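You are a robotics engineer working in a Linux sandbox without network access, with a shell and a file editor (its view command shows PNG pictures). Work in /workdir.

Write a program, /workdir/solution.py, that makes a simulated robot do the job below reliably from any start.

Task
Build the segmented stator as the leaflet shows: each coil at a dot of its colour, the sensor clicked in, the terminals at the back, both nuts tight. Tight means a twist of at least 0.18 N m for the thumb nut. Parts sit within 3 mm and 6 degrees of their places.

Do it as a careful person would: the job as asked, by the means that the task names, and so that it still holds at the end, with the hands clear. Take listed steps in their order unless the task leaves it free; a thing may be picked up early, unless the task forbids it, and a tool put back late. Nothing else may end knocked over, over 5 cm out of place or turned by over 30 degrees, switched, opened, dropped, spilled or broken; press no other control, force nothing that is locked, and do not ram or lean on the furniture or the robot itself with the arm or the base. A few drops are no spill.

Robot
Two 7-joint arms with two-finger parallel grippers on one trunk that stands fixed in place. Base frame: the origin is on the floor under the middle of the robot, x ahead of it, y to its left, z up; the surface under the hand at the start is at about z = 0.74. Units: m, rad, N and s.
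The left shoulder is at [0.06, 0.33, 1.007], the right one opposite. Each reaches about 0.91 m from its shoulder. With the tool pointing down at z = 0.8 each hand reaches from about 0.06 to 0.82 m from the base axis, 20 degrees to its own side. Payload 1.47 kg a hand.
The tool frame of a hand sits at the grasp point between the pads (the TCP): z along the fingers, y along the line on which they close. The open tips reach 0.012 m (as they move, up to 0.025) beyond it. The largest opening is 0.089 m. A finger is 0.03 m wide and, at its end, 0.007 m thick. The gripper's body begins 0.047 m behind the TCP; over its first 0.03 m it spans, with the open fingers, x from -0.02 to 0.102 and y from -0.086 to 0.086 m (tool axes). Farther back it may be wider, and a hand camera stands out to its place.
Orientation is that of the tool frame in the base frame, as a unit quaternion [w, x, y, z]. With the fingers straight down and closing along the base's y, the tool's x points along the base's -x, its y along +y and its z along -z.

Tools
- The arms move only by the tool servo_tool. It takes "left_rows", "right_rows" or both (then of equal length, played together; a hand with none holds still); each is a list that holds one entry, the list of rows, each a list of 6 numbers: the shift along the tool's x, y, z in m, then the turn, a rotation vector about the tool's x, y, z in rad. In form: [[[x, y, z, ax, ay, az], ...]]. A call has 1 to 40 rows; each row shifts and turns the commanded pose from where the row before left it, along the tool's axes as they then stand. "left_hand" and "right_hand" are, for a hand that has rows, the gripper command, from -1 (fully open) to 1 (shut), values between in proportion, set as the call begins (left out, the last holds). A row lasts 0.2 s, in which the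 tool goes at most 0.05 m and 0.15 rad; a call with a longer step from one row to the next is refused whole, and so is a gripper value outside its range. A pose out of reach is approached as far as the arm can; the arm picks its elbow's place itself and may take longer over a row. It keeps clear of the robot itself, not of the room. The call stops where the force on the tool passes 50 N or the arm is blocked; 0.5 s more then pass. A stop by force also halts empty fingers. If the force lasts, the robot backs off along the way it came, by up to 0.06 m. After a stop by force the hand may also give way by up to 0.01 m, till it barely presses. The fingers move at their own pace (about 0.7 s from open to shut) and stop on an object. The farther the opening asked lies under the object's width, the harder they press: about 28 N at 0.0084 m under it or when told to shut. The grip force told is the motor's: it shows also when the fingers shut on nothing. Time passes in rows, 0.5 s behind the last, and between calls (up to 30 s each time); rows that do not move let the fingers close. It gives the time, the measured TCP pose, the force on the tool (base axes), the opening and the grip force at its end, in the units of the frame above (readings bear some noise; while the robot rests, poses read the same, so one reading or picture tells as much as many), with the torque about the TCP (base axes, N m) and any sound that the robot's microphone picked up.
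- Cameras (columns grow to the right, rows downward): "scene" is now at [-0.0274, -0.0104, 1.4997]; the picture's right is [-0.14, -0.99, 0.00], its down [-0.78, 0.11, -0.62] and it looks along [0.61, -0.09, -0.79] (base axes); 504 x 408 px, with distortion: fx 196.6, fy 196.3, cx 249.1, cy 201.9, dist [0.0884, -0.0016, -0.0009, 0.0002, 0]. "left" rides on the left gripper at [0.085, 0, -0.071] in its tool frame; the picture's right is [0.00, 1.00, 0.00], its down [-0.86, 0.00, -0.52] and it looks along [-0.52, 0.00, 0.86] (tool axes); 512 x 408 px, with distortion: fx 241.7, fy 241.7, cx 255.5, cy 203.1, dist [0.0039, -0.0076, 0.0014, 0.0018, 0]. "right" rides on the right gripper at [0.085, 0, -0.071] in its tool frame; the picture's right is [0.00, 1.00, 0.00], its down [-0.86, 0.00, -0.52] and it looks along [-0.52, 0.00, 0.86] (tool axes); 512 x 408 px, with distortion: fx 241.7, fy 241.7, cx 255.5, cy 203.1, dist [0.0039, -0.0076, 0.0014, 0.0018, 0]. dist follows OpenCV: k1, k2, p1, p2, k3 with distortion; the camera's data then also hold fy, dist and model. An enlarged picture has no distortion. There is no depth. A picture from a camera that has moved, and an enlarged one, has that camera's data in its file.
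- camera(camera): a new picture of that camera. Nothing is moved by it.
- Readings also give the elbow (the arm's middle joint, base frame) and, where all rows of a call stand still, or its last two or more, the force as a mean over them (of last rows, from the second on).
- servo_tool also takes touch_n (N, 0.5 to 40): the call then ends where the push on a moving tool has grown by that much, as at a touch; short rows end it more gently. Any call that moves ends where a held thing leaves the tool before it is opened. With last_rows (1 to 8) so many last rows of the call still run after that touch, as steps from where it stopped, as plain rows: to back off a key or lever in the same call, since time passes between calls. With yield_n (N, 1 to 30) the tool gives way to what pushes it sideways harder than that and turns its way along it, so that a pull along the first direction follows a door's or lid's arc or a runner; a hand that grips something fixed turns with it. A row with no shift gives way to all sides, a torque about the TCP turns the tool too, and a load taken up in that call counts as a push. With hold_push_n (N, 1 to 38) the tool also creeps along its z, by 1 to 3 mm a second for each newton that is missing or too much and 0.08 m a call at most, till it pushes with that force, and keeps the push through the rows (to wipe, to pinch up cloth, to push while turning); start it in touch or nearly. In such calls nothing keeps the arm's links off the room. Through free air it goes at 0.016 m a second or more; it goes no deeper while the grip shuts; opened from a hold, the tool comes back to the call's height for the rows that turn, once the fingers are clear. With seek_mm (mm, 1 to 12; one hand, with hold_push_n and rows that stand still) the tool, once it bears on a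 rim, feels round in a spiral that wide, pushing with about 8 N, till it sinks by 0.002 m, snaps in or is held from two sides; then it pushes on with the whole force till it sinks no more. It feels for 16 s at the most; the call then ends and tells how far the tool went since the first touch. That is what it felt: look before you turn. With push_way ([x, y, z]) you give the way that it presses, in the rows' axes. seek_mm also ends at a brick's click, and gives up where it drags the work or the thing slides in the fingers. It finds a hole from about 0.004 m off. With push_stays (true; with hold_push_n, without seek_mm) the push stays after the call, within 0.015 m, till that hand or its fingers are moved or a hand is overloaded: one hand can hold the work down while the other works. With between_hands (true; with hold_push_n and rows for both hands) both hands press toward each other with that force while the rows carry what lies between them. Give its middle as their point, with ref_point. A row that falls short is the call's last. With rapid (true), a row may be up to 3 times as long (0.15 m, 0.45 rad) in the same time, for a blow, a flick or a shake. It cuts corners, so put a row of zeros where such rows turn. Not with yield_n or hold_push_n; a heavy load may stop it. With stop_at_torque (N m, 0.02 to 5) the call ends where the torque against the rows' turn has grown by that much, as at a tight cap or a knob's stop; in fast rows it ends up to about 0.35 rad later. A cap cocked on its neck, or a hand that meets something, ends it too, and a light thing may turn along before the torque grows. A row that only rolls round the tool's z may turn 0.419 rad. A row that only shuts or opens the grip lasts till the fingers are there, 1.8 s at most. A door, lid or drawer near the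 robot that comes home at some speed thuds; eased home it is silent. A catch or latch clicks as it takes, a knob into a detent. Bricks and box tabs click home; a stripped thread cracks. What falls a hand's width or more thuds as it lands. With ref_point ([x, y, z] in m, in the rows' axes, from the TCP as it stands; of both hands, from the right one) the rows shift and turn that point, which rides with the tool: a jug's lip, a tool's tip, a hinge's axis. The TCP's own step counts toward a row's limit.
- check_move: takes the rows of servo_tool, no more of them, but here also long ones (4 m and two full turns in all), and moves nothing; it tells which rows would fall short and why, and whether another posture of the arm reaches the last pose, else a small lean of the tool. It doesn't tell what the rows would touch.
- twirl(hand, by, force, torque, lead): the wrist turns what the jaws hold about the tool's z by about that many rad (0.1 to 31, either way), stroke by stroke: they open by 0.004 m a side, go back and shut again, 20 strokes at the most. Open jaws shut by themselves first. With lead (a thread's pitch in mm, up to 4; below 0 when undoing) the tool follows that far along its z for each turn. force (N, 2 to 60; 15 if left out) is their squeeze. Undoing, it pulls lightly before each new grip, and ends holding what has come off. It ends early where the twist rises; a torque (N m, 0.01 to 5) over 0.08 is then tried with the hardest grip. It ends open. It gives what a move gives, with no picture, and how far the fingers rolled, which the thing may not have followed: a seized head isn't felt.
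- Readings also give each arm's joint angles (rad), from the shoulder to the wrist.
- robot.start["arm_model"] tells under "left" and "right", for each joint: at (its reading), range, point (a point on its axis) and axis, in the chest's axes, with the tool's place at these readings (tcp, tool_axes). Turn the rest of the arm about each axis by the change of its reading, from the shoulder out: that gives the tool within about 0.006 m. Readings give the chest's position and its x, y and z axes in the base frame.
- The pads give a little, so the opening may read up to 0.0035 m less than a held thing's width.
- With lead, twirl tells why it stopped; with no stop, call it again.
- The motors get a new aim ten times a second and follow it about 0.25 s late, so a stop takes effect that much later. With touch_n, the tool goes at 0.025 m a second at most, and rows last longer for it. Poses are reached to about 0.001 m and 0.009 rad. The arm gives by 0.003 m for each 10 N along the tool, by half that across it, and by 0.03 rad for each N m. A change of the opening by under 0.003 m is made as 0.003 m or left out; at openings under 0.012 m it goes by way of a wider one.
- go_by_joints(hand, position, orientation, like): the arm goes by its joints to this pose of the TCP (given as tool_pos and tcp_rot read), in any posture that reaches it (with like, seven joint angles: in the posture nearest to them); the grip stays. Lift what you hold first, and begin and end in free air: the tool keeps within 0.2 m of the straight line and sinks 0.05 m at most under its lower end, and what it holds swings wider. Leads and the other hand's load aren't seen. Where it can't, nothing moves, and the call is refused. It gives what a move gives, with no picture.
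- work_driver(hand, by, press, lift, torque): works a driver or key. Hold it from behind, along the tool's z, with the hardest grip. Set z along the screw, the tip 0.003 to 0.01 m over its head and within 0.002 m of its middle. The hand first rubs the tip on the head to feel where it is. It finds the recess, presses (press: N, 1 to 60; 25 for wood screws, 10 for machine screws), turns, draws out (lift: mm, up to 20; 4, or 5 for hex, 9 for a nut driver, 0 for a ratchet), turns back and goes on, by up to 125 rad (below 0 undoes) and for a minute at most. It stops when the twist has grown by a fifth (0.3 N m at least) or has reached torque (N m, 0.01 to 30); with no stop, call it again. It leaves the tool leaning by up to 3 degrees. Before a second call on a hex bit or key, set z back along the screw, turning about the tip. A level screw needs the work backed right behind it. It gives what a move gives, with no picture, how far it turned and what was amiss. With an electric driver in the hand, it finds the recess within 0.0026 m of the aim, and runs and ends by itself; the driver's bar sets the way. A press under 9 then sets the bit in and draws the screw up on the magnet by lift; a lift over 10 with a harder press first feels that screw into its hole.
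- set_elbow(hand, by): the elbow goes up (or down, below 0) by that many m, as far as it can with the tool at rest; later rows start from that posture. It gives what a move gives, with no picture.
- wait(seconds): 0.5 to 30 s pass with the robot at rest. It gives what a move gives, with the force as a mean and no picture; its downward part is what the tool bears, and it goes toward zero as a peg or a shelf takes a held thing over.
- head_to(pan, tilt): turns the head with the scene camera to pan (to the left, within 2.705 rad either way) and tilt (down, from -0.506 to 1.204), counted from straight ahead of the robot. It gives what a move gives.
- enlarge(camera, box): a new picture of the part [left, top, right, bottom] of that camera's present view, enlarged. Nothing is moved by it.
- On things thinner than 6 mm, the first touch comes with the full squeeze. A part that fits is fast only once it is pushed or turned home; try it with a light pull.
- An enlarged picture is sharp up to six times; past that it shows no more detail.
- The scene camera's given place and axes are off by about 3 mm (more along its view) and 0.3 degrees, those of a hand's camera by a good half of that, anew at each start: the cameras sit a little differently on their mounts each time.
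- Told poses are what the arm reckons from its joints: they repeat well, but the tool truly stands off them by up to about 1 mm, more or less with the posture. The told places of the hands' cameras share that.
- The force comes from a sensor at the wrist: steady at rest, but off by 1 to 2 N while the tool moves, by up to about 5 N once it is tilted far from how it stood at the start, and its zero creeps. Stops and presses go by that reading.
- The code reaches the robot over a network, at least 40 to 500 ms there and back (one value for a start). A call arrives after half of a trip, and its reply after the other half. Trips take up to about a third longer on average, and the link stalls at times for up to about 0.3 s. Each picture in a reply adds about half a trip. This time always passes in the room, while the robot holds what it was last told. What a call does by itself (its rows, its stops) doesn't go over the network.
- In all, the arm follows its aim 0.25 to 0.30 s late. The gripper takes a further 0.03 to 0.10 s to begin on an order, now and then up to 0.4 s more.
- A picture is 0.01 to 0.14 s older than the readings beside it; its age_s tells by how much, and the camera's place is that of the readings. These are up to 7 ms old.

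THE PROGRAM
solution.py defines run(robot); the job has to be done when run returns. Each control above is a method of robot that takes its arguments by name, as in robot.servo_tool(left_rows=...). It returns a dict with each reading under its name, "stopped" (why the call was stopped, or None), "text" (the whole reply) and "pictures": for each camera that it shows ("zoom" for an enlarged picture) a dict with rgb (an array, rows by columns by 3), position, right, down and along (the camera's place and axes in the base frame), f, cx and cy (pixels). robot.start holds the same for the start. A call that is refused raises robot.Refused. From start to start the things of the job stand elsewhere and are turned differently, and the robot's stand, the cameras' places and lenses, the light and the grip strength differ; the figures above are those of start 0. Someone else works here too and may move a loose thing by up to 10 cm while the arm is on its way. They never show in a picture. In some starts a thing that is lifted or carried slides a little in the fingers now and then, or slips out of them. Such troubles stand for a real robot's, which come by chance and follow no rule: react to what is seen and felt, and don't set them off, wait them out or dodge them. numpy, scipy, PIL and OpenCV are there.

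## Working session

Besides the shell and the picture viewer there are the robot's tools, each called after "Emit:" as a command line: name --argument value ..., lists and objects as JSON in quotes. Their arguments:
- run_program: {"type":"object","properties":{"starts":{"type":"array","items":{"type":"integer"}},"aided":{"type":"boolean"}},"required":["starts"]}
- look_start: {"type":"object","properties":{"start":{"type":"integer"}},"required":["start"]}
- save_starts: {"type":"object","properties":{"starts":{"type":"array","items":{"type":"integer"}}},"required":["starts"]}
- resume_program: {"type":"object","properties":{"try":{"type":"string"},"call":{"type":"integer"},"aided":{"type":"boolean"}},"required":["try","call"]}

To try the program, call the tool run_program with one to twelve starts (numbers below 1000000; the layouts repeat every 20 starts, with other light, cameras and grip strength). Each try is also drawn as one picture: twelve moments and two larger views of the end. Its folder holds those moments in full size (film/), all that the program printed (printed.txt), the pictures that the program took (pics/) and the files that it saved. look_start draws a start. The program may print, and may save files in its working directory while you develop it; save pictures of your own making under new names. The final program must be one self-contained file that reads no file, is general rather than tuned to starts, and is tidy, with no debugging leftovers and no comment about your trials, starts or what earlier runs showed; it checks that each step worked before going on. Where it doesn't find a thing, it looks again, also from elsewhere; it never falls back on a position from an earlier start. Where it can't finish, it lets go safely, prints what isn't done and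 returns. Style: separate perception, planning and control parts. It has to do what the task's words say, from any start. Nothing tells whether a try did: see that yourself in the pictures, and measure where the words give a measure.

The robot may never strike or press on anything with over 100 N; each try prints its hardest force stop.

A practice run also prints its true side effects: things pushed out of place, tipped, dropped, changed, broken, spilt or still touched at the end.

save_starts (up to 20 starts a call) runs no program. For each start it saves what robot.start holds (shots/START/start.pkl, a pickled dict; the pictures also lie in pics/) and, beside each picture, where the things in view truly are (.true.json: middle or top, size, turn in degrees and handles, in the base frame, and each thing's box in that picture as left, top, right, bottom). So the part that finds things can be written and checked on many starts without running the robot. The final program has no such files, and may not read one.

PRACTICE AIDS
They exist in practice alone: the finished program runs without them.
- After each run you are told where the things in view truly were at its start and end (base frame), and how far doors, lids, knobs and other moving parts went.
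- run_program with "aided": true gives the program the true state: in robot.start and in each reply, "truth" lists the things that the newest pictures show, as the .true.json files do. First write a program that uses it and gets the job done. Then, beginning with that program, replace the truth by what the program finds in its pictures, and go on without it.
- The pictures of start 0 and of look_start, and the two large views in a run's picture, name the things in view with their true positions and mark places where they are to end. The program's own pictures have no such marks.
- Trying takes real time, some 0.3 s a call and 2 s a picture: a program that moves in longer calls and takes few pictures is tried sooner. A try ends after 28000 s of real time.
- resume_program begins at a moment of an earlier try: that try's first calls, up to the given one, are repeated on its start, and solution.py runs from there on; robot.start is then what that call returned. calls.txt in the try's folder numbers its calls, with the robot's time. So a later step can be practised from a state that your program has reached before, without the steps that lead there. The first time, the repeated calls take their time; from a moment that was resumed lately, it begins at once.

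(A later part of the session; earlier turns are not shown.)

View /workdir/my/e049.png

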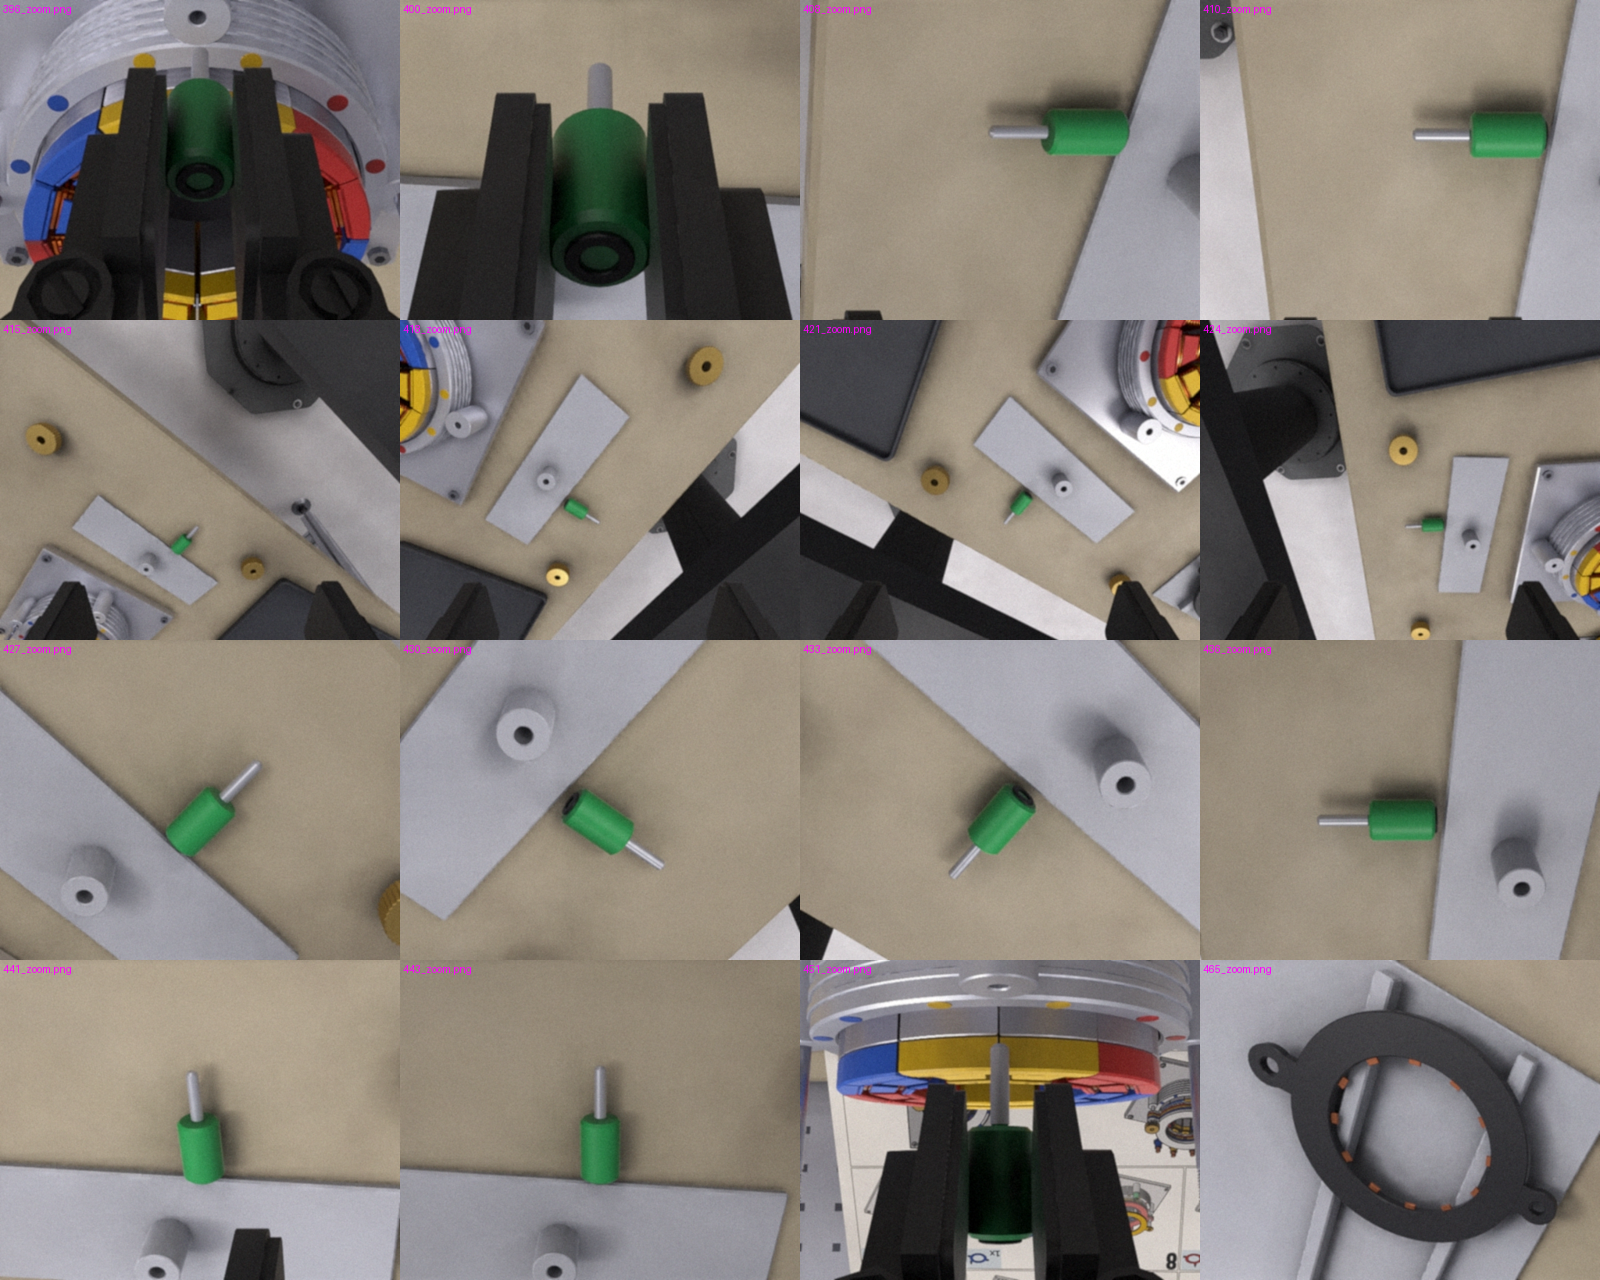

